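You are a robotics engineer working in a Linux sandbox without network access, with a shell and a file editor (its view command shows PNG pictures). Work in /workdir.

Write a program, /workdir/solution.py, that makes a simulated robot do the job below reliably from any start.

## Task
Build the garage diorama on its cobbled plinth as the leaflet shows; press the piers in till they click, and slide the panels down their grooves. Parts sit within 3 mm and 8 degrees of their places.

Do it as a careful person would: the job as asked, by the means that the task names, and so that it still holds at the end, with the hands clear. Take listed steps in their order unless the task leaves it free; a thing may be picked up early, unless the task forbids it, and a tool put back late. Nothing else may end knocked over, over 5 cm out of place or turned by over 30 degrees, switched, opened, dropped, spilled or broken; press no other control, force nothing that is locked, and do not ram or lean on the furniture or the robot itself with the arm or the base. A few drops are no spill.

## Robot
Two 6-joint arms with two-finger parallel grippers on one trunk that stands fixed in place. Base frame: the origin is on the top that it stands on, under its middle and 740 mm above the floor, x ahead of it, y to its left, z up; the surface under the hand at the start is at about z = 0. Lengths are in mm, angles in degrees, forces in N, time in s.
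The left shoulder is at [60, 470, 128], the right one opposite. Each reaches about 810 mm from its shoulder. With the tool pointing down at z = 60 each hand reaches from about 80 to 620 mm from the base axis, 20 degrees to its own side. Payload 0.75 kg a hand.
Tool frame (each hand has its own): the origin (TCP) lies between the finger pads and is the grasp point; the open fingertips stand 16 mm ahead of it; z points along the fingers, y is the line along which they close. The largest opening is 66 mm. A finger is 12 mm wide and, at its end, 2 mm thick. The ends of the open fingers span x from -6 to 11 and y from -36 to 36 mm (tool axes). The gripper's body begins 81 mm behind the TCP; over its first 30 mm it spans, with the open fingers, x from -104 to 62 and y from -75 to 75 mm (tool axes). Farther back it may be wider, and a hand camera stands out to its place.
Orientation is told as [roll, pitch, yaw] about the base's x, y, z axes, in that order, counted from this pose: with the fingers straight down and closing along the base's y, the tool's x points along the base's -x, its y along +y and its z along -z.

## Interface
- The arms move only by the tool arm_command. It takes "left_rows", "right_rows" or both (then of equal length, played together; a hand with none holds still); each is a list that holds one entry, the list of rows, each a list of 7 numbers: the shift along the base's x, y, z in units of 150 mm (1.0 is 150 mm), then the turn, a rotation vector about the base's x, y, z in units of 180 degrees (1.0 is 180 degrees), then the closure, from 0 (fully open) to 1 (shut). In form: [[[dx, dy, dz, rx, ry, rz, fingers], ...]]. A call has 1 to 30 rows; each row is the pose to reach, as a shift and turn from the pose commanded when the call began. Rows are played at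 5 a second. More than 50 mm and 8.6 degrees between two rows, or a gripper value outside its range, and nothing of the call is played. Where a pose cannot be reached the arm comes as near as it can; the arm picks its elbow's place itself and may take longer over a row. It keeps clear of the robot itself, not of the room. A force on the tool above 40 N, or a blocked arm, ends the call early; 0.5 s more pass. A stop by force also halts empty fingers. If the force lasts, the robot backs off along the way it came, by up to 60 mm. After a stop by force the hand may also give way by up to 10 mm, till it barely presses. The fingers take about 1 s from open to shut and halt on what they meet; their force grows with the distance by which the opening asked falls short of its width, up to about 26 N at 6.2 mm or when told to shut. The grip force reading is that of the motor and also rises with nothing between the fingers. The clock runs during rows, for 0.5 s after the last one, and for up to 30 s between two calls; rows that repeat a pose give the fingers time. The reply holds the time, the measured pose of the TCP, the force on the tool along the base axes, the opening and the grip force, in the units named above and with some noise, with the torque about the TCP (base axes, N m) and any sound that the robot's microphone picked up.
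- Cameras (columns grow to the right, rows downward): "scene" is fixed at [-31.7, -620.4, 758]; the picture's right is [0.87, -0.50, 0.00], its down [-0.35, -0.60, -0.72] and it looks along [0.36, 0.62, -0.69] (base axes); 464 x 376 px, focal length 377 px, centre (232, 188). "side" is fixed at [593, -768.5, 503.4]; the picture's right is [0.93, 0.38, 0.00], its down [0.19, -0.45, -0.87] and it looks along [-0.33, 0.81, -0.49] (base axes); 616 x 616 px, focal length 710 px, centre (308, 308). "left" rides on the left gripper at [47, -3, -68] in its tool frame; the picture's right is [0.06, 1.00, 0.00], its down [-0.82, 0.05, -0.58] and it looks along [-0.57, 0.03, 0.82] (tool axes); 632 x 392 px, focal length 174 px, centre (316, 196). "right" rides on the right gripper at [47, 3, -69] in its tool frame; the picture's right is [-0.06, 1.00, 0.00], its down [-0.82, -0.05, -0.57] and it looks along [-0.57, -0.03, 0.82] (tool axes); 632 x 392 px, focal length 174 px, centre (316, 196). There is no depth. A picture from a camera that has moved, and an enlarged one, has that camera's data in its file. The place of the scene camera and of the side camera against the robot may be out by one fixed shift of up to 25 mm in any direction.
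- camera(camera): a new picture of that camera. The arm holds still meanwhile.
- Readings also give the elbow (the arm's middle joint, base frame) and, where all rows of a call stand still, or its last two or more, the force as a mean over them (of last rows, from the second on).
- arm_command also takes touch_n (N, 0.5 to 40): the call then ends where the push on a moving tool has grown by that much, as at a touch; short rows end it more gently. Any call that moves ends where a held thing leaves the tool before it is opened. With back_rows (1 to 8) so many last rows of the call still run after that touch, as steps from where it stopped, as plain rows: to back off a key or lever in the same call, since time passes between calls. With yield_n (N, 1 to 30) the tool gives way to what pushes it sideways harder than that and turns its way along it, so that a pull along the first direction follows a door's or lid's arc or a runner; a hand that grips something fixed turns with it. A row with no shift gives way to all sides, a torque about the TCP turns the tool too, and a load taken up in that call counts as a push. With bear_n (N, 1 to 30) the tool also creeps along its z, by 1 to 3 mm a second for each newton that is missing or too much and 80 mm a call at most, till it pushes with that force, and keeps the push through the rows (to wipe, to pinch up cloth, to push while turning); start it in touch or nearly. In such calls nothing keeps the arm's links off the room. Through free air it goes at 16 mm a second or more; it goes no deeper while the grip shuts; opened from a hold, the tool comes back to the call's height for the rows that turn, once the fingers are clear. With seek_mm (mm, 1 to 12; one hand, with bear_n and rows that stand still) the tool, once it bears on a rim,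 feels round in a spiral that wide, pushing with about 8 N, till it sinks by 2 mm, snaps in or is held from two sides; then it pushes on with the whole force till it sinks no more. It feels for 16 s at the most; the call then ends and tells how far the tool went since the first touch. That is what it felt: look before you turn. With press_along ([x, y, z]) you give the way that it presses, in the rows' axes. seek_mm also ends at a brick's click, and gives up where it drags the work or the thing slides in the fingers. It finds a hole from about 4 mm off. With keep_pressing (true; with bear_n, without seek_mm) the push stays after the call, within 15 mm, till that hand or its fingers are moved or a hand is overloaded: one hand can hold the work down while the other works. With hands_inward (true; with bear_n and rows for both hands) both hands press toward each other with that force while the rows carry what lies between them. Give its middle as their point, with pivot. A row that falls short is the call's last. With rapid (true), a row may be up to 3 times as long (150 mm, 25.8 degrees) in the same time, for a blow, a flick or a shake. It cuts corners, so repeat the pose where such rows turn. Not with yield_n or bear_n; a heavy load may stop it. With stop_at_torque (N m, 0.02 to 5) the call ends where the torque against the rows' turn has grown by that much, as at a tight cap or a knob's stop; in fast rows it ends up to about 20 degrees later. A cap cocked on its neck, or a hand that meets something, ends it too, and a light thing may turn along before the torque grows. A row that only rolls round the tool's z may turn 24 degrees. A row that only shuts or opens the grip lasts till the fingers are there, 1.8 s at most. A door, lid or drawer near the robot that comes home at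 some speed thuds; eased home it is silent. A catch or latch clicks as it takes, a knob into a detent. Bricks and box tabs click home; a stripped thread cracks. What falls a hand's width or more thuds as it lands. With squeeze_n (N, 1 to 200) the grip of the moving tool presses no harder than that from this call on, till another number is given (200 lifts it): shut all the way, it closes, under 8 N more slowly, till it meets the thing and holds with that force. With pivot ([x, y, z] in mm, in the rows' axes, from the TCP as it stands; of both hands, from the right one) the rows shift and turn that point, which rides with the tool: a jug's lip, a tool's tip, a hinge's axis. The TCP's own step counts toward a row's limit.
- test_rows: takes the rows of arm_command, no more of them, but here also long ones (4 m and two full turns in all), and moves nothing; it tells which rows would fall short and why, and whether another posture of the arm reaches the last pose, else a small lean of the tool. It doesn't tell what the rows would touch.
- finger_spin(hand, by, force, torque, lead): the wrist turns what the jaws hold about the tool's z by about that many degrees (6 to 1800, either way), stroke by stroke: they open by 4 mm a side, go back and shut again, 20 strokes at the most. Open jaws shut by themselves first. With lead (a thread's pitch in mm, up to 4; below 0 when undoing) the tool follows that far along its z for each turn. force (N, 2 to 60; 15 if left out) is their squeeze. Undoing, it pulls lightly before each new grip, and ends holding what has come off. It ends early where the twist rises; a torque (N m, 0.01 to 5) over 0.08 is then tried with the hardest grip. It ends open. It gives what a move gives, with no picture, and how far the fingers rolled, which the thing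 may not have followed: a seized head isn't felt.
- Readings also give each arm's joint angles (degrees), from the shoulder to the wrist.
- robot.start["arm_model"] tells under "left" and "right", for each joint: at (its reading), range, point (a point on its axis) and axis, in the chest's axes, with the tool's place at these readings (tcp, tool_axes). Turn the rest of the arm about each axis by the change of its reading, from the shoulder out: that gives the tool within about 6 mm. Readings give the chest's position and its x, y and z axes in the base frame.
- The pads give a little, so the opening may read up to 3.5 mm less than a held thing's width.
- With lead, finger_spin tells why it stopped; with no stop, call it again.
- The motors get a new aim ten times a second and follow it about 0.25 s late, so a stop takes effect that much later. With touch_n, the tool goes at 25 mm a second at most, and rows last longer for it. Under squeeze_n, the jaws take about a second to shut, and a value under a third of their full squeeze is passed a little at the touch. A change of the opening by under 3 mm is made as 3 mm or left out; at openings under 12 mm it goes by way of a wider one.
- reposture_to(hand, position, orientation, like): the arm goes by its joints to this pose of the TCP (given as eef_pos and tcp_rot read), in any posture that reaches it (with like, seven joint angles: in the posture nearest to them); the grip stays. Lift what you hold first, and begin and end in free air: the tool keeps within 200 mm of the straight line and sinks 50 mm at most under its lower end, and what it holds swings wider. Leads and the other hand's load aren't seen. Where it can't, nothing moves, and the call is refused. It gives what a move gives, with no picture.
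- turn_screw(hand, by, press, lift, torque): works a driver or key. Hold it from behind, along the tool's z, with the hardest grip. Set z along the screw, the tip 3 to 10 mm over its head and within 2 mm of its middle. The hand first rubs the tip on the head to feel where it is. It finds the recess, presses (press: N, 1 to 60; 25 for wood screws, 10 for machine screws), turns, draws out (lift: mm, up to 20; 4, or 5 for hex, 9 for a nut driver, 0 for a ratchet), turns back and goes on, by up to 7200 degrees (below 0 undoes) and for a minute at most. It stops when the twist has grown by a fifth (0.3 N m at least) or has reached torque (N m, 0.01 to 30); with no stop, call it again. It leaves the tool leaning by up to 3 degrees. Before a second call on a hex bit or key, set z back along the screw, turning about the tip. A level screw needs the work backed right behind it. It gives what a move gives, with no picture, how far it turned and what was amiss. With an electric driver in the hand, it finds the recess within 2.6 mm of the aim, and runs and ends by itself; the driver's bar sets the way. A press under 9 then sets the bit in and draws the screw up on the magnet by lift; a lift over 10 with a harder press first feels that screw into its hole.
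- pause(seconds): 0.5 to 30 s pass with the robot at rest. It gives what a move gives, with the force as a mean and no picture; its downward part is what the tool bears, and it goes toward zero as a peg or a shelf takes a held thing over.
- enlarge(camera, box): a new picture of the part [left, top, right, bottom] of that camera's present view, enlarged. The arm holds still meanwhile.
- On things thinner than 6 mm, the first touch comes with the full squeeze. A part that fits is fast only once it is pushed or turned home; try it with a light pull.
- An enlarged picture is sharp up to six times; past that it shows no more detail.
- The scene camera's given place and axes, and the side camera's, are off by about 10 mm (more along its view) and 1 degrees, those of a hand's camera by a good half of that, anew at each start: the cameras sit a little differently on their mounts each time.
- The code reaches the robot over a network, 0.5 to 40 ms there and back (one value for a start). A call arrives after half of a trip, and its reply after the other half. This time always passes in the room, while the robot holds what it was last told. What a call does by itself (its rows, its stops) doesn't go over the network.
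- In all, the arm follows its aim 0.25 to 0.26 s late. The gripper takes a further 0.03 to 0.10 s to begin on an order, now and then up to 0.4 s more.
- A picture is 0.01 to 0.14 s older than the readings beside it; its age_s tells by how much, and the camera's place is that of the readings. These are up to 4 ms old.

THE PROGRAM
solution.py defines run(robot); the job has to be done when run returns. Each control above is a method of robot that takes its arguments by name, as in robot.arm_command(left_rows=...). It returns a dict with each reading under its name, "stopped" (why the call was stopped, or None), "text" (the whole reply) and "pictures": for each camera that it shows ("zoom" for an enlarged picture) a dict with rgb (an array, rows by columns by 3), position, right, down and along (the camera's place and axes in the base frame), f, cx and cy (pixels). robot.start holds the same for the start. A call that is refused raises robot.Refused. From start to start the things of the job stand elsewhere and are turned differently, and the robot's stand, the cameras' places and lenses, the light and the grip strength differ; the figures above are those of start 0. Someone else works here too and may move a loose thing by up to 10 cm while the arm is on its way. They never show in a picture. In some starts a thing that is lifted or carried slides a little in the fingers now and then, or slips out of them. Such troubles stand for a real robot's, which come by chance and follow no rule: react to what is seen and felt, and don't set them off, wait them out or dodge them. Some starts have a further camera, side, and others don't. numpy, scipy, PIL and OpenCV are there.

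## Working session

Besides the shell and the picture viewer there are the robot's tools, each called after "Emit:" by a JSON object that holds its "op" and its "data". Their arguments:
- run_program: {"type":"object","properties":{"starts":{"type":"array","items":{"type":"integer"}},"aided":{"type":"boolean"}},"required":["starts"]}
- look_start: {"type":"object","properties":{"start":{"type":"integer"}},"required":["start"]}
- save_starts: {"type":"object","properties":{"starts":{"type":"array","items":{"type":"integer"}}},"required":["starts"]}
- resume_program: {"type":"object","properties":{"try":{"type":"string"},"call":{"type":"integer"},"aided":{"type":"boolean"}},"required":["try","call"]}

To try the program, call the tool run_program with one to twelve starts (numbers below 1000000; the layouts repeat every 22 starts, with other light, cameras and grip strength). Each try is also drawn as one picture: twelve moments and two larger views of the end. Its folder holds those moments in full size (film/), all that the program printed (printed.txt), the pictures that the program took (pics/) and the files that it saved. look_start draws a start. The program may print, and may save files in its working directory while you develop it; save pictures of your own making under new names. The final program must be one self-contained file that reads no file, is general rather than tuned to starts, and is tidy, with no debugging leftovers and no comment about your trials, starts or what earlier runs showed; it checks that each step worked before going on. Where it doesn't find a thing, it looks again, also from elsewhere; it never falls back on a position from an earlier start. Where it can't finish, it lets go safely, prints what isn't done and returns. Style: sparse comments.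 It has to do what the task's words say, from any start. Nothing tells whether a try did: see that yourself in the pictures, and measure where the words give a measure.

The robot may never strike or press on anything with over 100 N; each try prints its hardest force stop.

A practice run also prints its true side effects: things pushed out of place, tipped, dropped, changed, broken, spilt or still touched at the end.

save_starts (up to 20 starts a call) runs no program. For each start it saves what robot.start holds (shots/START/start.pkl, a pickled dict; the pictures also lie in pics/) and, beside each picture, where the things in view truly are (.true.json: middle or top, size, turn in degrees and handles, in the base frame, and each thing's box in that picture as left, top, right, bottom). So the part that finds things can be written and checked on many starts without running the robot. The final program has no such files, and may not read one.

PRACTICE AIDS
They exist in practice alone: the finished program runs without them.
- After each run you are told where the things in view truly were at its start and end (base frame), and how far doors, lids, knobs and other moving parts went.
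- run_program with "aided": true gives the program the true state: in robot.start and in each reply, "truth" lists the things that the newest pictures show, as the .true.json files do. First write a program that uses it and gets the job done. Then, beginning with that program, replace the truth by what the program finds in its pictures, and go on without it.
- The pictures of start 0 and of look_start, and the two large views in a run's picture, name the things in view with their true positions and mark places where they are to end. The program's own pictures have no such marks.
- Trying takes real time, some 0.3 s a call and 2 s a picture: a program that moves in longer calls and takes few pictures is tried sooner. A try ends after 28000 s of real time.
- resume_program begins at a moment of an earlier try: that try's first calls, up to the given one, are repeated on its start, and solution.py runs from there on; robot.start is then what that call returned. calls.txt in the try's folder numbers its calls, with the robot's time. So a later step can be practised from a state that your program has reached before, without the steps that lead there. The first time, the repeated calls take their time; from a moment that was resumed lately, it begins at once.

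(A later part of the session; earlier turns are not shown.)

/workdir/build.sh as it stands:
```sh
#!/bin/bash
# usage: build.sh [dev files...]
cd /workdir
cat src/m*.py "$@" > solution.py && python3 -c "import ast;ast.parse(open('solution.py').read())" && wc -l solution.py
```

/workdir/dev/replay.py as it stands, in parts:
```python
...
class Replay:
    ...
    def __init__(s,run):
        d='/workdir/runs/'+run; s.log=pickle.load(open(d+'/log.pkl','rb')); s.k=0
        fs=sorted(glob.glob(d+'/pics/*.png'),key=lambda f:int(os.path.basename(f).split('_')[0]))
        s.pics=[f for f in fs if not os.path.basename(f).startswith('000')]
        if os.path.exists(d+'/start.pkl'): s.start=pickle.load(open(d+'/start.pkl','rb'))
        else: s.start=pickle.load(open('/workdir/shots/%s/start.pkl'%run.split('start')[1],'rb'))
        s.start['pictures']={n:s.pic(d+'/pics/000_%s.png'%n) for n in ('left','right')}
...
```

View /workdir/runs/036_start153/film.png

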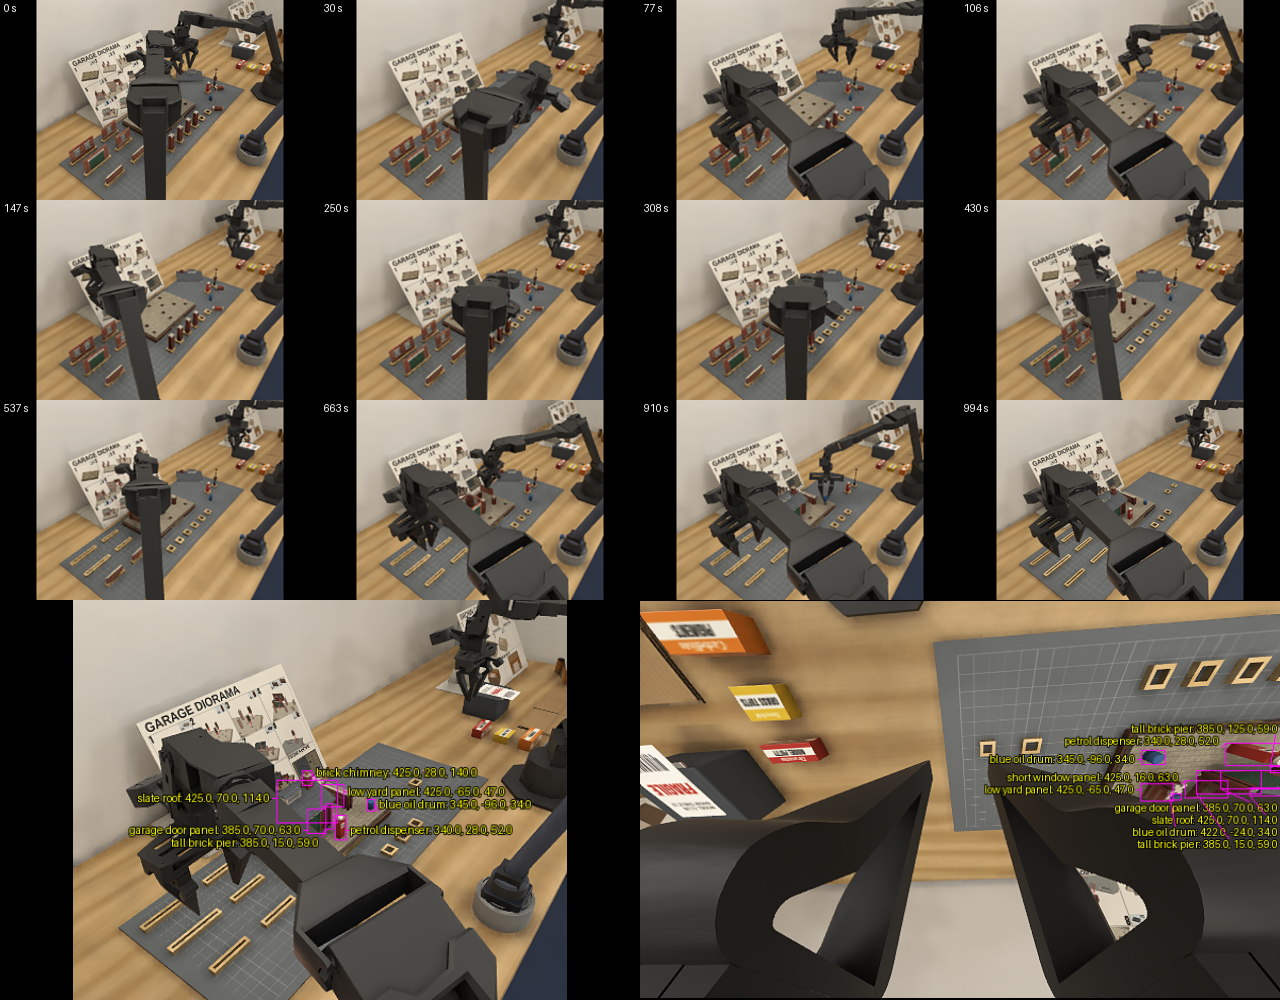

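```bash
cd /workdir && ./build.sh && cmp solution.py /tmp/tidy_ctx9_a.py; python3 -c "
import solution
print([(s,s%22) for s in (1006,1007,2004,3011,4008,5021,6015,7007,8020,9011)])"; grep -nE "open\(|pickle|truth|import os|TR\[|print\(" solution.py; grep -n "#" solution.py; md5sum solution.py
```

```text
1954 solution.py
[(1006, 16), (1007, 17), (2004, 2), (3011, 19), (4008, 4), (5021, 5), (6015, 9), (7007, 11), (8020, 12), (9011, 13)]
1622:        self.imprint = Imprint(self.look_in_hand(), Thing(self.kind, self.hold))
1676:            self.imprint = Imprint(view, seen)
1930:            print("Starting the step again, as %s." % trouble)
1950:        print("Stopped, as %s." % trouble)
1954:    print("Not done: %s." % ", ".join(undone) if undone else "The diorama is built.")
196:# A hold is a closing direction, the width there, its place and the least and greatest lean of the hand.
234:# In the leaflet's order.
557:    # Glossy paint shows its colour only a little way in from its edge.
590:        # The few edges that alone fix a direction count for more.
620:# Weights at the elbow, the wrist and the hand, in N, as each joint bears them.
876:        # The grid repeats, so views count with their place only once their square is certain.
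1304:# Places of the left hand over the mat (x, y, z, yaw, tilt, roll); the right hand mirrors them.
1487:# How far off a part may sit in the fingers, in mm and degrees along the tool's axes.
1618:        # Closing centres and squares the part between the pads, and leaves the rest of the error.
1655:            # It has no texture to go by.
1816:            # Fingers that press outward on something would drag it up.
712daefd0afb5209de00321e605117dd  solution.py
```

Emit:
{"op": "run_program", "data": {"starts": [1006,1007,2004,3011,4008]}}

```text
start 1006: the program ran to its end; ended at 946 s after 712 calls; force stops 0; side effects: none; picture: runs/037_start1006/film.png
truly, at the start (base frame, mm): long window panel middle [475.0, 370.0, 39.0], turned -90.0 degrees; garage door panel middle [400.0, 370.0, 39.0], turned -90.0 degrees; short window panel middle [475.0, 243.0, 39.0], turned -90.0 degrees; short window panel middle [400.0, 243.0, 39.0], turned -90.0 degrees; low yard panel middle [315.0, 370.0, 23.0], turned -90.0 degrees; low yard panel middle [315.0, 250.0, 23.0], turned -90.0 degrees; slate roof middle [444.0, -356.0, 28.0], turned -158.0 degrees; brick chimney middle [534.0, -229.0, 17.0], turned -179.0 degrees; petrol dispenser middle [325.0, -275.0, 36.0], turned -90.0 degrees; street lantern post middle [325.0, -345.0, 58.0], turned -90.0 degrees; blue oil drum middle [271.0, -173.0, 18.0], turned 90.0 degrees; blue oil drum middle [280.0, -203.0, 18.0], turned 173.0 degrees; tall brick pier middle [243.0, 155.0, 43.0], turned -90.0 degrees; tall brick pier middle [243.0, 99.0, 43.0], turned -90.0 degrees; tall brick pier middle [243.0, 43.0, 43.0], turned -90.0 degrees; tall brick pier middle [243.0, -13.0, 43.0], turned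 -90.0 degrees
truly, at the end (base frame, mm): long window panel middle [465.0, 70.0, 63.0], turned 90.0 degrees; garage door panel middle [384.0, 70.0, 63.0], turned 90.0 degrees; short window panel middle [425.0, 125.0, 63.0], turned 180.0 degrees; short window panel middle [424.0, 15.0, 63.0], turned 0.0 degrees; low yard panel middle [425.0, -65.0, 47.0], turned 0.0 degrees; low yard panel middle [465.0, -25.0, 47.0], turned -90.0 degrees; slate roof middle [425.0, 69.0, 114.0], turned -90.0 degrees; brick chimney middle [424.0, 27.0, 140.0], turned 180.0 degrees; petrol dispenser middle [340.0, 27.0, 52.0], turned 90.0 degrees; street lantern post middle [337.0, 137.0, 74.0], turned -176.0 degrees; blue oil drum middle [421.0, -25.0, 34.0], turned -119.0 degrees; blue oil drum middle [344.0, -97.0, 34.0], turned -34.0 degrees; tall brick pier middle [385.0, 125.0, 59.0], turned -90.0 degrees; tall brick pier middle [465.0, 125.0, 59.0], turned 90.0 degrees; tall brick pier middle [384.0, 15.0, 59.0], turned 180.0 degrees; tall brick pier middle [465.0, 15.0, 59.0], turned -180.0 degrees
The diorama is built.

start 1007: the program ran to its end; ended at 961 s after 751 calls; force stops 0; side effects: none; picture: runs/037_start1007/film.png
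truly, at the start (base frame, mm): long window panel middle [475.0, 370.0, 39.0], turned -90.0 degrees; garage door panel middle [400.0, 370.0, 39.0], turned -90.0 degrees; short window panel middle [475.0, 243.0, 39.0], turned -90.0 degrees; short window panel middle [400.0, 243.0, 39.0], turned -90.0 degrees; low yard panel middle [315.0, 370.0, 23.0], turned -90.0 degrees; low yard panel middle [315.0, 250.0, 23.0], turned -90.0 degrees; slate roof middle [517.0, -374.0, 27.0], turned -162.0 degrees; brick chimney middle [332.0, -236.0, 22.0], turned 75.0 degrees; petrol dispenser middle [325.0, -275.0, 36.0], turned -90.0 degrees; street lantern post middle [325.0, -345.0, 58.0], turned -90.0 degrees; blue oil drum middle [87.0, -29.0, 13.0], turned -17.0 degrees; blue oil drum middle [205.0, -101.0, 18.0], turned -176.0 degrees; tall brick pier middle [243.0, 155.0, 43.0], turned -90.0 degrees; tall brick pier middle [243.0, 99.0, 43.0], turned -90.0 degrees; tall brick pier middle [243.0, 43.0, 43.0], turned -90.0 degrees; tall brick pier middle [243.0, -13.0, 43.0], turned -90.0 degrees
truly, at the end (base frame, mm): long window panel middle [465.0, 71.0, 63.0], turned 90.0 degrees; garage door panel middle [385.0, 70.0, 63.0], turned 90.0 degrees; short window panel middle [425.0, 125.0, 63.0], turned 0.0 degrees; short window panel middle [425.0, 15.0, 63.0], turned 0.0 degrees; low yard panel middle [425.0, -64.0, 47.0], turned 0.0 degrees; low yard panel middle [465.0, -24.0, 47.0], turned -90.0 degrees; slate roof middle [425.0, 70.0, 114.0], turned -90.0 degrees; brick chimney middle [425.0, 28.0, 140.0], turned -89.0 degrees; petrol dispenser middle [340.0, 28.0, 52.0], turned 90.0 degrees; street lantern post middle [338.0, 137.0, 74.0], turned 40.0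 degrees; blue oil drum middle [344.0, -97.0, 34.0], turned -32.0 degrees; blue oil drum middle [422.0, -24.0, 34.0], turned 63.0 degrees; tall brick pier middle [385.0, 125.0, 59.0], turned -90.0 degrees; tall brick pier middle [465.0, 126.0, 59.0], turned 90.0 degrees; tall brick pier middle [385.0, 15.0, 59.0], turned -90.0 degrees; tall brick pier middle [465.0, 16.0, 59.0], turned -180.0 degrees
The diorama is built.

start 2004: the program ran to its end; ended at 881 s after 686 calls; force stops 0; side effects: none; picture: runs/037_start2004/film.png
truly, at the start (base frame, mm): long window panel middle [475.0, 370.0, 39.0], turned -90.0 degrees; garage door panel middle [400.0, 370.0, 39.0], turned -90.0 degrees; short window panel middle [475.0, 243.0, 39.0], turned -90.0 degrees; short window panel middle [400.0, 243.0, 39.0], turned -90.0 degrees; low yard panel middle [315.0, 370.0, 23.0], turned -90.0 degrees; low yard panel middle [315.0, 250.0, 23.0], turned -90.0 degrees; slate roof middle [440.0, -290.0, 28.0], turned -90.0 degrees; brick chimney middle [444.0, -387.0, 22.0], turned -87.0 degrees; petrol dispenser middle [325.0, -275.0, 36.0], turned -90.0 degrees; street lantern post middle [325.0, -345.0, 58.0], turned -90.0 degrees; blue oil drum middle [210.0, -357.0, 18.0], turned 131.0 degrees; blue oil drum middle [283.0, -187.0, 18.0], turned -85.0 degrees; tall brick pier middle [243.0, 155.0, 43.0], turned -90.0 degrees; tall brick pier middle [243.0, 99.0, 43.0], turned -90.0 degrees; tall brick pier middle [243.0, 43.0, 43.0], turned -90.0 degrees; tall brick pier middle [243.0, -13.0, 43.0], turned -90.0 degrees
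truly, at the end (base frame, mm): long window panel middle [465.0, 72.0, 63.0], turned -90.0 degrees; garage door panel middle [385.0, 72.0, 63.0], turned 90.0 degrees; short window panel middle [425.0, 126.0, 63.0], turned -180.0 degrees; short window panel middle [425.0, 17.0, 63.0], turned 0.0 degrees; low yard panel middle [426.0, -63.0, 47.0], turned 0.0 degrees; low yard panel middle [465.0, -23.0, 47.0], turned -89.0 degrees; slate roof middle [425.0, 71.0, 114.0], turned -90.0 degrees; brick chimney middle [425.0, 30.0, 140.0], turned 90.0 degrees; petrol dispenser middle [340.0, 28.0, 52.0], turned 90.0 degrees; street lantern post middle [338.0, 138.0, 74.0], turned 171.0 degrees; blue oil drum middle [344.0, -96.0, 34.0], turned 101.0 degrees; blue oil drum middle [422.0, -24.0, 34.0], turned 169.0 degrees; tall brick pier middle [384.0, 127.0, 59.0], turned -180.0 degrees; tall brick pier middle [465.0, 127.0, 59.0], turned 1.0 degrees; tall brick pier middle [385.0, 16.0, 59.0], turned -90.0 degrees; tall brick pier middle [465.0, 17.0, 59.0], turned -180.0 degrees
The diorama is built.

start 3011: the program ran to its end; ended at 881 s after 679 calls; force stops 0; side effects: none; picture: runs/037_start3011/film.png
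truly, at the start (base frame, mm): long window panel middle [475.0, 370.0, 39.0], turned -90.0 degrees; garage door panel middle [400.0, 370.0, 39.0], turned -90.0 degrees; short window panel middle [475.0, 243.0, 39.0], turned -90.0 degrees; short window panel middle [400.0, 243.0, 39.0], turned -90.0 degrees; low yard panel middle [315.0, 370.0, 23.0], turned -90.0 degrees; low yard panel middle [315.0, 250.0, 23.0], turned -90.0 degrees; slate roof middle [459.0, -373.0, 28.0], turned -94.0 degrees; brick chimney middle [325.0, -210.0, 22.0], turned -90.0 degrees; petrol dispenser middle [325.0, -275.0, 36.0], turned -90.0 degrees; street lantern post middle [325.0, -345.0, 58.0], turned -90.0 degrees; blue oil drum middle [287.0, -172.0, 18.0], turned 171.0 degrees; blue oil drum middle [168.0, -294.0, 8.0], turned 88.0 degrees; tall brick pier middle [243.0, 155.0, 43.0], turned -90.0 degrees; tall brick pier middle [243.0, 99.0, 43.0], turned -90.0 degrees; tall brick pier middle [243.0, 43.0, 43.0], turned -90.0 degrees; tall brick pier middle [243.0, -13.0, 43.0], turned -90.0 degrees
truly, at the end (base frame, mm): long window panel middle [465.0, 71.0, 63.0], turned 90.0 degrees; garage door panel middle [385.0, 70.0, 63.0], turned 90.0 degrees; short window panel middle [425.0, 125.0, 63.0], turned -180.0 degrees; short window panel middle [424.0, 15.0, 63.0], turned 0.0 degrees; low yard panel middle [425.0, -65.0, 47.0], turned 0.0 degrees; low yard panel middle [465.0, -24.0, 47.0], turned -90.0 degrees; slate roof middle [425.0, 71.0, 114.0], turned -90.0 degrees; brick chimney middle [426.0, 29.0, 140.0], turned 91.0 degrees; petrol dispenser middle [340.0, 28.0, 52.0], turned 90.0 degrees; street lantern post middle [337.0, 138.0, 74.0], turned 67.0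 degrees; blue oil drum middle [422.0, -25.0, 34.0], turned 68.0 degrees; blue oil drum middle [344.0, -97.0, 34.0], turned 4.0 degrees; tall brick pier middle [385.0, 125.0, 59.0], turned -90.0 degrees; tall brick pier middle [465.0, 126.0, 59.0], turned 90.0 degrees; tall brick pier middle [385.0, 15.0, 59.0], turned -90.0 degrees; tall brick pier middle [465.0, 16.0, 59.0], turned 179.0 degrees
The diorama is built.

start 4008: the program ran to its end; ended at 980 s after 745 calls; force stops 0; side effects: none; picture: runs/037_start4008/film.png
truly, at the start (base frame, mm): long window panel middle [475.0, 370.0, 39.0], turned -90.0 degrees; garage door panel middle [400.0, 370.0, 39.0], turned -90.0 degrees; short window panel middle [475.0, 243.0, 39.0], turned -90.0 degrees; short window panel middle [400.0, 243.0, 39.0], turned -90.0 degrees; low yard panel middle [315.0, 370.0, 23.0], turned -90.0 degrees; low yard panel middle [315.0, 250.0, 23.0], turned -90.0 degrees; slate roof middle [462.0, -366.0, 28.0], turned -126.0 degrees; brick chimney middle [359.0, -241.0, 22.0], turned 121.0 degrees; petrol dispenser middle [325.0, -275.0, 36.0], turned -90.0 degrees; street lantern post middle [325.0, -345.0, 58.0], turned -90.0 degrees; blue oil drum middle [178.0, -206.0, 13.0], turned -4.0 degrees; blue oil drum middle [202.0, -303.0, 18.0], turned 99.0 degrees; tall brick pier middle [243.0, 155.0, 43.0], turned -90.0 degrees; tall brick pier middle [243.0, 99.0, 43.0], turned -90.0 degrees; tall brick pier middle [243.0, 43.0, 43.0], turned -90.0 degrees; tall brick pier middle [243.0, -13.0, 43.0], turned -90.0 degrees
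truly, at the end (base frame, mm): long window panel middle [466.0, 69.0, 63.0], turned -90.0 degrees; garage door panel middle [386.0, 69.0, 63.0], turned 90.0 degrees; short window panel middle [426.0, 124.0, 63.0], turned 0.0 degrees; short window panel middle [426.0, 14.0, 63.0], turned 0.0 degrees; low yard panel middle [426.0, -66.0, 47.0], turned 0.0 degrees; low yard panel middle [466.0, -26.0, 47.0], turned -90.0 degrees; slate roof middle [426.0, 69.0, 114.0], turned -90.0 degrees; brick chimney middle [426.0, 27.0, 140.0], turned -90.0 degrees; petrol dispenser middle [341.0, 26.0, 52.0], turned -90.0 degrees; street lantern post middle [339.0, 136.0, 74.0], turned 37.0 degrees; blue oil drum middle [423.0, -26.0, 34.0], turned 146.0 degrees; blue oil drum middle [345.0, -98.0, 34.0], turned -55.0 degrees; tall brick pier middle [386.0, 124.0, 59.0], turned 0.0 degrees; tall brick pier middle [466.0, 124.0, 59.0], turned 90.0 degrees; tall brick pier middle [466.0, 14.0, 59.0], turned 180.0 degrees; tall brick pier middle [386.0, 14.0, 59.0], turned -90.0 degrees
The diorama is built.
```

```bash
cd /workdir && md5sum solution.py
```

```text
712daefd0afb5209de00321e605117dd  solution.py
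```

Emit:
{"op": "run_program", "data": {"starts": [5021,6015,7007,8020,9011]}}

```text
start 5021: the program ran to its end; ended at 922 s after 675 calls; force stops 0; side effects: none; picture: runs/038_start5021/film.png
truly, at the start (base frame, mm): long window panel middle [475.0, 370.0, 39.0], turned -90.0 degrees; garage door panel middle [400.0, 370.0, 39.0], turned -90.0 degrees; short window panel middle [475.0, 243.0, 39.0], turned -90.0 degrees; short window panel middle [400.0, 243.0, 39.0], turned -90.0 degrees; low yard panel middle [315.0, 370.0, 23.0], turned -90.0 degrees; low yard panel middle [315.0, 250.0, 23.0], turned -90.0 degrees; slate roof middle [423.0, -233.0, 28.0], turned 171.0 degrees; brick chimney middle [450.0, -387.0, 22.0], turned 169.0 degrees; petrol dispenser middle [325.0, -275.0, 36.0], turned -90.0 degrees; street lantern post middle [325.0, -345.0, 58.0], turned -90.0 degrees; blue oil drum middle [294.0, -195.0, 18.0], turned 124.0 degrees; blue oil drum middle [147.0, -181.0, 13.0], turned 47.0 degrees; tall brick pier middle [243.0, 155.0, 43.0], turned -90.0 degrees; tall brick pier middle [243.0, 99.0, 43.0], turned -90.0 degrees; tall brick pier middle [243.0, 43.0, 43.0], turned -90.0 degrees; tall brick pier middle [243.0, -13.0, 43.0], turned -90.0 degrees
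truly, at the end (base frame, mm): long window panel middle [464.0, 71.0, 63.0], turned 90.0 degrees; garage door panel middle [385.0, 70.0, 63.0], turned 90.0 degrees; short window panel middle [424.0, 125.0, 63.0], turned 0.0 degrees; short window panel middle [424.0, 16.0, 63.0], turned 0.0 degrees; low yard panel middle [425.0, -64.0, 47.0], turned 0.0 degrees; low yard panel middle [465.0, -24.0, 47.0], turned -90.0 degrees; slate roof middle [424.0, 70.0, 114.0], turned -90.0 degrees; brick chimney middle [424.0, 28.0, 140.0], turned -180.0 degrees; petrol dispenser middle [340.0, 28.0, 52.0], turned 90.0 degrees; street lantern post middle [337.0, 137.0, 74.0], turned -175.0 degrees; blue oil drum middle [422.0, -24.0, 34.0], turned -103.0 degrees; blue oil drum middle [344.0, -97.0, 34.0], turned 149.0 degrees; tall brick pier middle [384.0, 125.0, 59.0], turned 0.0 degrees; tall brick pier middle [464.0, 126.0, 59.0], turned 90.0 degrees; tall brick pier middle [465.0, 16.0, 59.0], turned -180.0 degrees; tall brick pier middle [385.0, 15.0, 59.0], turned 180.0 degrees
The diorama is built.

start 6015: the program ran to its end; ended at 878 s after 682 calls; force stops 0; side effects: none; picture: runs/038_start6015/film.png
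truly, at the start (base frame, mm): long window panel middle [475.0, 370.0, 39.0], turned -90.0 degrees; garage door panel middle [400.0, 370.0, 39.0], turned -90.0 degrees; short window panel middle [475.0, 243.0, 39.0], turned -90.0 degrees; short window panel middle [400.0, 243.0, 39.0], turned -90.0 degrees; low yard panel middle [315.0, 370.0, 23.0], turned -90.0 degrees; low yard panel middle [315.0, 250.0, 23.0], turned -90.0 degrees; slate roof middle [458.0, -369.0, 28.0], turned -84.0 degrees; brick chimney middle [337.0, -376.0, 22.0], turned -32.0 degrees; petrol dispenser middle [325.0, -275.0, 36.0], turned -90.0 degrees; street lantern post middle [325.0, -345.0, 58.0], turned -90.0 degrees; blue oil drum middle [282.0, -231.0, 18.0], turned -64.0 degrees; blue oil drum middle [293.0, -285.0, 18.0], turned 99.0 degrees; tall brick pier middle [243.0, 155.0, 43.0], turned -90.0 degrees; tall brick pier middle [243.0, 99.0, 43.0], turned -90.0 degrees; tall brick pier middle [243.0, 43.0, 43.0], turned -90.0 degrees; tall brick pier middle [243.0, -13.0, 43.0], turned -90.0 degrees
truly, at the end (base frame, mm): long window panel middle [465.0, 71.0, 63.0], turned -90.0 degrees; garage door panel middle [385.0, 70.0, 63.0], turned 90.0 degrees; short window panel middle [426.0, 125.0, 63.0], turned 0.0 degrees; short window panel middle [425.0, 15.0, 63.0], turned 0.0 degrees; low yard panel middle [425.0, -65.0, 47.0], turned 0.0 degrees; low yard panel middle [466.0, -24.0, 47.0], turned -90.0 degrees; slate roof middle [425.0, 70.0, 114.0], turned -90.0 degrees; brick chimney middle [425.0, 29.0, 140.0], turned -90.0 degrees; petrol dispenser middle [340.0, 28.0, 52.0], turned 90.0 degrees; street lantern post middle [339.0, 138.0, 74.0], turned 169.0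 degrees; blue oil drum middle [423.0, -24.0, 34.0], turned 98.0 degrees; blue oil drum middle [345.0, -97.0, 34.0], turned 22.0 degrees; tall brick pier middle [385.0, 125.0, 59.0], turned -90.0 degrees; tall brick pier middle [465.0, 125.0, 59.0], turned 90.0 degrees; tall brick pier middle [465.0, 15.0, 59.0], turned 180.0 degrees; tall brick pier middle [385.0, 15.0, 59.0], turned -90.0 degrees
The diorama is built.

start 7007: the program ran to its end; ended at 885 s after 682 calls; force stops 0; side effects: none; picture: runs/038_start7007/film.png
truly, at the start (base frame, mm): long window panel middle [475.0, 370.0, 39.0], turned -90.0 degrees; garage door panel middle [400.0, 370.0, 39.0], turned -90.0 degrees; short window panel middle [475.0, 243.0, 39.0], turned -90.0 degrees; short window panel middle [400.0, 243.0, 39.0], turned -90.0 degrees; low yard panel middle [315.0, 370.0, 23.0], turned -90.0 degrees; low yard panel middle [315.0, 250.0, 23.0], turned -90.0 degrees; slate roof middle [514.0, -346.0, 28.0], turned -28.0 degrees; brick chimney middle [390.0, -311.0, 22.0], turned 37.0 degrees; petrol dispenser middle [325.0, -275.0, 36.0], turned -90.0 degrees; street lantern post middle [325.0, -345.0, 58.0], turned -90.0 degrees; blue oil drum middle [282.0, -253.0, 18.0], turned -117.0 degrees; blue oil drum middle [191.0, -3.0, 18.0], turned 62.0 degrees; tall brick pier middle [243.0, 155.0, 43.0], turned -90.0 degrees; tall brick pier middle [243.0, 99.0, 43.0], turned -90.0 degrees; tall brick pier middle [243.0, 43.0, 43.0], turned -90.0 degrees; tall brick pier middle [243.0, -13.0, 43.0], turned -90.0 degrees
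truly, at the end (base frame, mm): long window panel middle [465.0, 71.0, 63.0], turned 90.0 degrees; garage door panel middle [385.0, 71.0, 63.0], turned -90.0 degrees; short window panel middle [425.0, 125.0, 63.0], turned -180.0 degrees; short window panel middle [426.0, 15.0, 63.0], turned -179.0 degrees; low yard panel middle [426.0, -64.0, 47.0], turned 0.0 degrees; low yard panel middle [466.0, -24.0, 47.0], turned -90.0 degrees; slate roof middle [425.0, 70.0, 114.0], turned -90.0 degrees; brick chimney middle [426.0, 28.0, 140.0], turned 0.0 degrees; petrol dispenser middle [340.0, 28.0, 52.0], turned 90.0 degrees; street lantern post middle [338.0, 137.0, 74.0], turned 171.0 degrees; blue oil drum middle [345.0, -97.0, 34.0], turned 35.0 degrees; blue oil drum middle [422.0, -24.0, 34.0], turned 105.0 degrees; tall brick pier middle [385.0, 125.0, 59.0], turned -90.0 degrees; tall brick pier middle [465.0, 125.0, 59.0], turned 90.0 degrees; tall brick pier middle [385.0, 15.0, 59.0], turned 180.0 degrees; tall brick pier middle [465.0, 16.0, 59.0], turned -180.0 degrees
The diorama is built.

start 8020: the program ran to its end; ended at 851 s after 654 calls; force stops 0; side effects: none; picture: runs/038_start8020/film.png
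truly, at the start (base frame, mm): long window panel middle [475.0, 370.0, 39.0], turned -90.0 degrees; garage door panel middle [400.0, 370.0, 39.0], turned -90.0 degrees; short window panel middle [475.0, 243.0, 39.0], turned -90.0 degrees; short window panel middle [400.0, 243.0, 39.0], turned -90.0 degrees; low yard panel middle [315.0, 370.0, 23.0], turned -90.0 degrees; low yard panel middle [315.0, 250.0, 23.0], turned -90.0 degrees; slate roof middle [526.0, -321.0, 28.0], turned 101.0 degrees; brick chimney middle [383.0, -302.0, 22.0], turned -165.0 degrees; petrol dispenser middle [325.0, -275.0, 36.0], turned -90.0 degrees; street lantern post middle [325.0, -345.0, 58.0], turned -90.0 degrees; blue oil drum middle [203.0, -95.0, 18.0], turned 158.0 degrees; blue oil drum middle [293.0, -167.0, 18.0], turned 46.0 degrees; tall brick pier middle [243.0, 155.0, 43.0], turned -90.0 degrees; tall brick pier middle [243.0, 99.0, 43.0], turned -90.0 degrees; tall brick pier middle [243.0, 43.0, 43.0], turned -90.0 degrees; tall brick pier middle [243.0, -13.0, 43.0], turned -90.0 degrees
truly, at the end (base frame, mm): long window panel middle [466.0, 69.0, 63.0], turned 90.0 degrees; garage door panel middle [386.0, 69.0, 63.0], turned 90.0 degrees; short window panel middle [426.0, 124.0, 63.0], turned 0.0 degrees; short window panel middle [426.0, 14.0, 63.0], turned 0.0 degrees; low yard panel middle [426.0, -66.0, 47.0], turned 0.0 degrees; low yard panel middle [466.0, -26.0, 47.0], turned -90.0 degrees; slate roof middle [427.0, 68.0, 114.0], turned -90.0 degrees; brick chimney middle [427.0, 26.0, 140.0], turned -180.0 degrees; petrol dispenser middle [341.0, 26.0, 52.0], turned 89.0 degrees; street lantern post middle [339.0, 136.0, 74.0], turned 39.0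 degrees; blue oil drum middle [345.0, -98.0, 34.0], turned 38.0 degrees; blue oil drum middle [423.0, -26.0, 34.0], turned -59.0 degrees; tall brick pier middle [386.0, 124.0, 59.0], turned 0.0 degrees; tall brick pier middle [466.0, 124.0, 59.0], turned 0.0 degrees; tall brick pier middle [386.0, 14.0, 59.0], turned -90.0 degrees; tall brick pier middle [466.0, 14.0, 59.0], turned 180.0 degrees
The diorama is built.

start 9011: the program ran to its end; ended at 980 s after 713 calls; force stops 0; side effects: none; picture: runs/038_start9011/film.png
truly, at the start (base frame, mm): long window panel middle [475.0, 370.0, 39.0], turned -90.0 degrees; garage door panel middle [400.0, 370.0, 39.0], turned -90.0 degrees; short window panel middle [475.0, 243.0, 39.0], turned -90.0 degrees; short window panel middle [400.0, 243.0, 39.0], turned -90.0 degrees; low yard panel middle [315.0, 370.0, 23.0], turned -90.0 degrees; low yard panel middle [315.0, 250.0, 23.0], turned -90.0 degrees; slate roof middle [526.0, -318.0, 28.0], turned -168.0 degrees; brick chimney middle [412.0, -293.0, 22.0], turned 101.0 degrees; petrol dispenser middle [325.0, -275.0, 36.0], turned -90.0 degrees; street lantern post middle [325.0, -345.0, 58.0], turned -90.0 degrees; blue oil drum middle [226.0, -387.0, 18.0], turned -86.0 degrees; blue oil drum middle [219.0, -274.0, 18.0], turned 127.0 degrees; tall brick pier middle [243.0, 155.0, 43.0], turned -90.0 degrees; tall brick pier middle [243.0, 99.0, 43.0], turned -90.0 degrees; tall brick pier middle [243.0, 43.0, 43.0], turned -90.0 degrees; tall brick pier middle [243.0, -13.0, 43.0], turned -90.0 degrees
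truly, at the end (base frame, mm): long window panel middle [464.0, 71.0, 63.0], turned 90.0 degrees; garage door panel middle [384.0, 71.0, 63.0], turned 90.0 degrees; short window panel middle [424.0, 125.0, 63.0], turned 0.0 degrees; short window panel middle [424.0, 15.0, 63.0], turned 0.0 degrees; low yard panel middle [425.0, -64.0, 47.0], turned 0.0 degrees; low yard panel middle [465.0, -24.0, 47.0], turned -90.0 degrees; slate roof middle [424.0, 70.0, 114.0], turned -90.0 degrees; brick chimney middle [424.0, 28.0, 140.0], turned -90.0 degrees; petrol dispenser middle [340.0, 27.0, 52.0], turned 90.0 degrees; street lantern post middle [336.0, 137.0, 74.0], turned -175.0 degrees; blue oil drum middle [344.0, -97.0, 34.0], turned -159.0 degrees; blue oil drum middle [422.0, -24.0, 34.0], turned -70.0 degrees; tall brick pier middle [384.0, 125.0, 59.0], turned 90.0 degrees; tall brick pier middle [464.0, 126.0, 59.0], turned -89.0 degrees; tall brick pier middle [384.0, 15.0, 59.0], turned -180.0 degrees; tall brick pier middle [464.0, 16.0, 59.0], turned -180.0 degrees
Starting the step again, as the short pier has moved.
The diorama is built.
```

```bash
cd /workdir && md5sum solution.py; ls runs/038_start7007; ls runs/038_start7007/pics | wc -l; ls runs/038_start7007/pics | tail -n 24; ls runs/038_start7007/film; tail -n 6 runs/038_start7007/calls.txt | cut -c1-250; cat runs/03[78]*/printed.txt; grep -ciE "thud|pop|snap" runs/03[78]*/calls.txt
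```

```text
712daefd0afb5209de00321e605117dd  solution.py
calls.txt
film
film.png
pics
printed.txt
solution.py
458
687_zoom.json
687_zoom.png
695_zoom.json
695_zoom.png
704_zoom.json
704_zoom.png
705_right.json
705_right.png
708_zoom.json
708_zoom.png
711_zoom.json
711_zoom.png
713_zoom.json
713_zoom.png
715_zoom.json
715_zoom.png
716_right.json
716_right.png
717_zoom.json
717_zoom.png
728_zoom.json
728_zoom.png
729_right.json
729_right.png
00_0s.png
01_30s.png
02_75s.png
03_105s.png
04_143s.png
05_210s.png
06_300s.png
07_374s.png
08_466s.png
09_575s.png
10_793s.png
11_885s.png
677 874.9 s arm_command
678 876.0 s arm_command
679 878.7 s arm_command
680 878.8 s enlarge
681 878.8 s camera
682 884.8 s arm_command
The diorama is built.
The diorama is built.
The diorama is built.
The diorama is built.
The diorama is built.
The diorama is built.
The diorama is built.
The diorama is built.
The diorama is built.
Starting the step again, as the short pier has moved.
The diorama is built.
runs/037_start1006/calls.txt:0
runs/037_start1007/calls.txt:0
runs/037_start2004/calls.txt:0
runs/037_start3011/calls.txt:0
runs/037_start4008/calls.txt:0
runs/038_start5021/calls.txt:0
runs/038_start6015/calls.txt:0
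runs/038_start7007/calls.txt:0
runs/038_start8020/calls.txt:0
runs/038_start9011/calls.txt:0
```

View /workdir/runs/038_start7007/film.png

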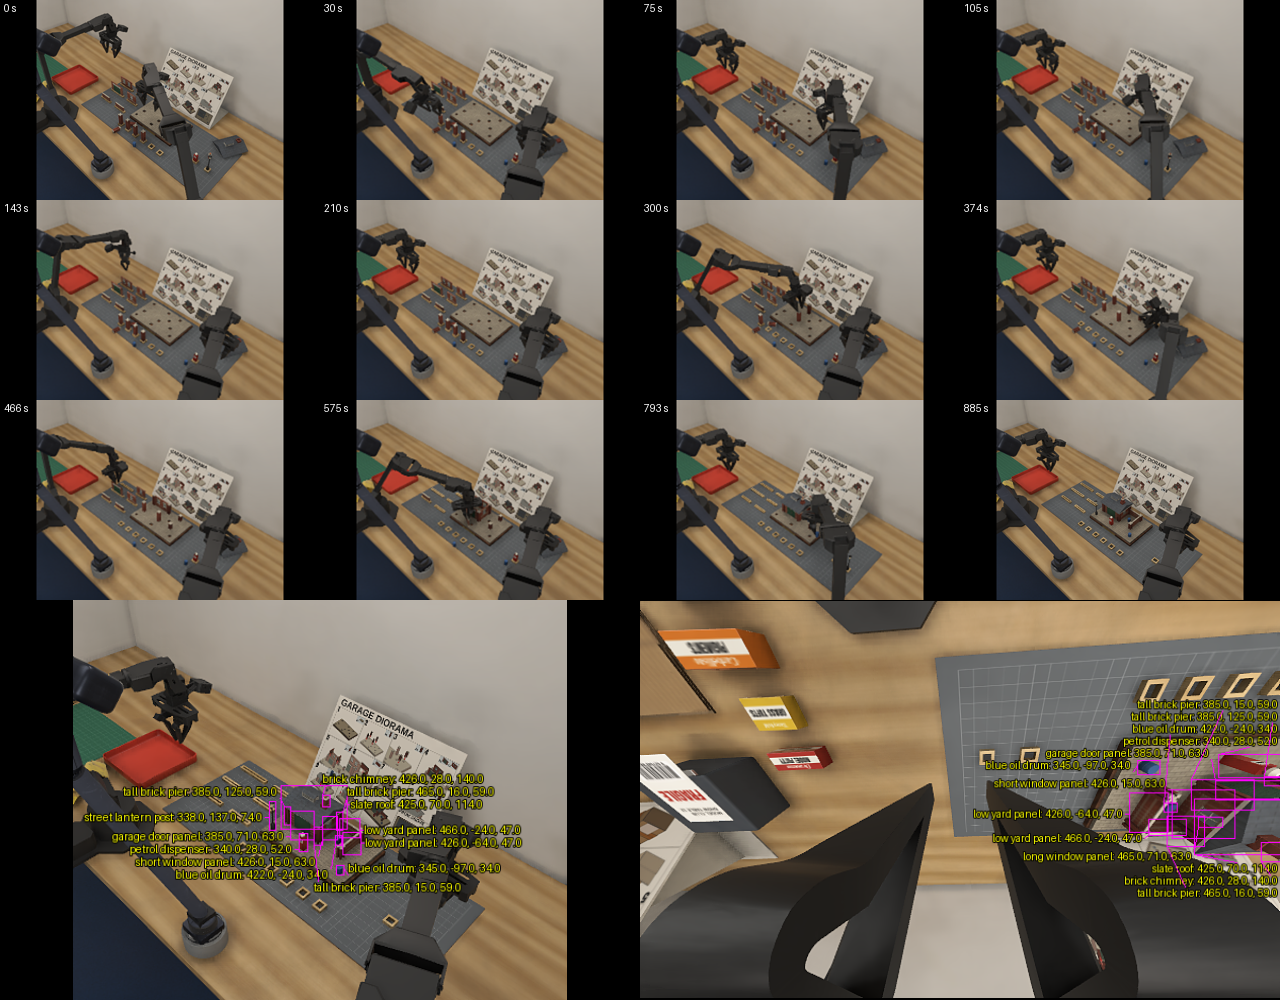

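```bash
cd /workdir && python3 - <<'EOF'
import glob,cv2,numpy as np,os
ims=[]
for r in sorted(glob.glob('runs/03[78]_*')):
    fs=sorted([f for f in glob.glob(r+'/pics/*.png') if f.endswith(('right.png','left.png'))],key=lambda f:int(os.path.basename(f).split('_')[0]))
    im=cv2.imread(fs[-5]); im=cv2.resize(im[::-1,::-1],None,fx=.8,fy=.8,interpolation=cv2.INTER_AREA)
    cv2.putText(im,r[9:]+' '+os.path.basename(fs[-5]),(4,14),0,.5,(0,255,255)); ims.append(im)
    if '7007' in r: extra=[fs[-3],fs[-1]]
for f in extra:
    im=cv2.resize(cv2.imread(f)[::-1,::-1],None,fx=.8,fy=.8,interpolation=cv2.INTER_AREA); cv2.putText(im,'7007 '+os.path.basename(f),(4,14),0,.5,(0,255,255)); ims.append(im)
h,w=ims[0].shape[:2]; ims=[cv2.resize(i,(w,h)) for i in ims]
cv2.imwrite('v/end_views.png',np.vstack([np.hstack(ims[k:k+3]) for k in range(0,12,3)]))
EOF
```

```text
(no output)
```

View /workdir/v/end_views.png

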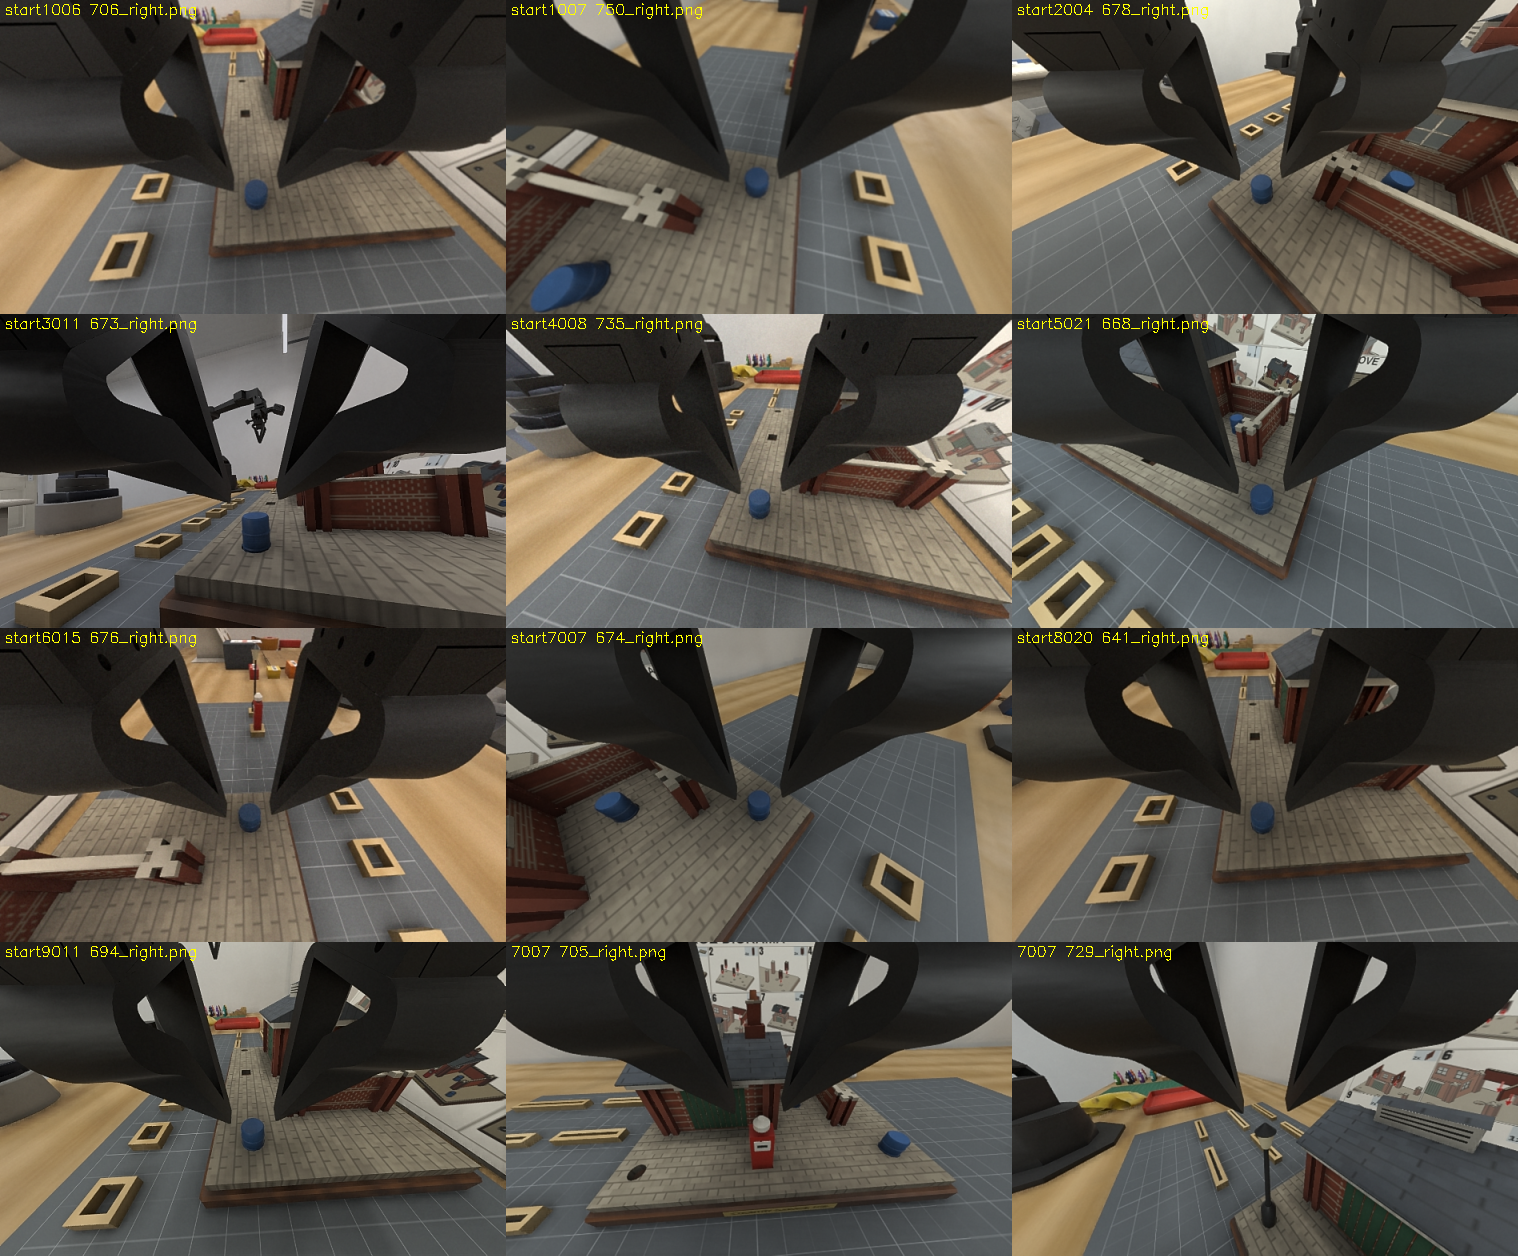

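```bash
cd /workdir && python3 - <<'EOF'
import glob,cv2,numpy as np,os,json
num=lambda f:int(os.path.basename(f).split('_')[0])
ims=[]
def add(f,tag):
    im=cv2.resize(cv2.imread(f)[::-1,::-1],(380,236),interpolation=cv2.INTER_AREA); cv2.putText(im,tag+' '+os.path.basename(f),(4,14),0,.45,(0,255,255)); ims.append(im)
for r in ('runs/037_start1006','runs/038_start8020'):
    fs=sorted([f for f in glob.glob(r+'/pics/*.png') if f.endswith(('right.png','left.png'))],key=num)
    for k in (-13,-9,-7,-3): add(fs[k],r[-4:])
fs=sorted(glob.glob('runs/038_start9011/pics/*.png'),key=num)
s=''.join('z' if 'zoom' in f else 'c' for f in fs); i=s.index('zccc'); print(s[:120],i)
for f in fs[i:i+8]: add(f,'9011')
cv2.imwrite('v/end_views2.png',np.vstack([np.hstack(ims[k:k+4]) for k in range(0,16,4)]))
EOF
cmp solution.py runs/038_start9011/solution.py && echo same file as tried
```

```text
cccccccccccccccccccccccccccccccccccccccccccccczzzzczzzczzzzczzzczzzzczzzczzzzczzzczccccczzzzczzzczzzzzzzzzczzzczzzzczzzc 82
same file as tried
```

View /workdir/v/end_views2.png

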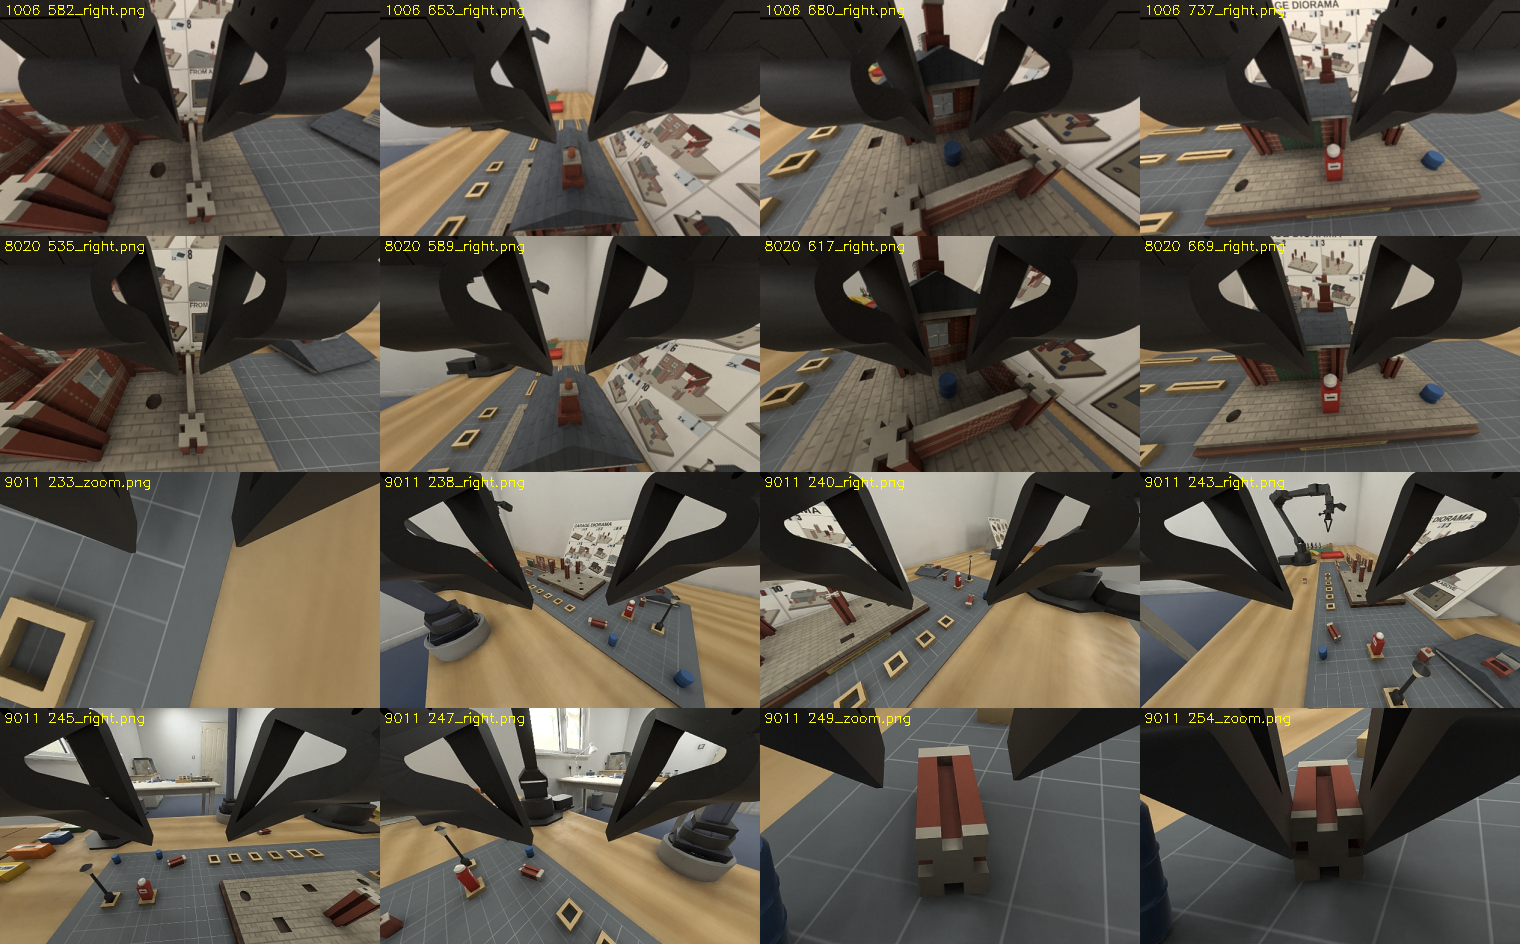

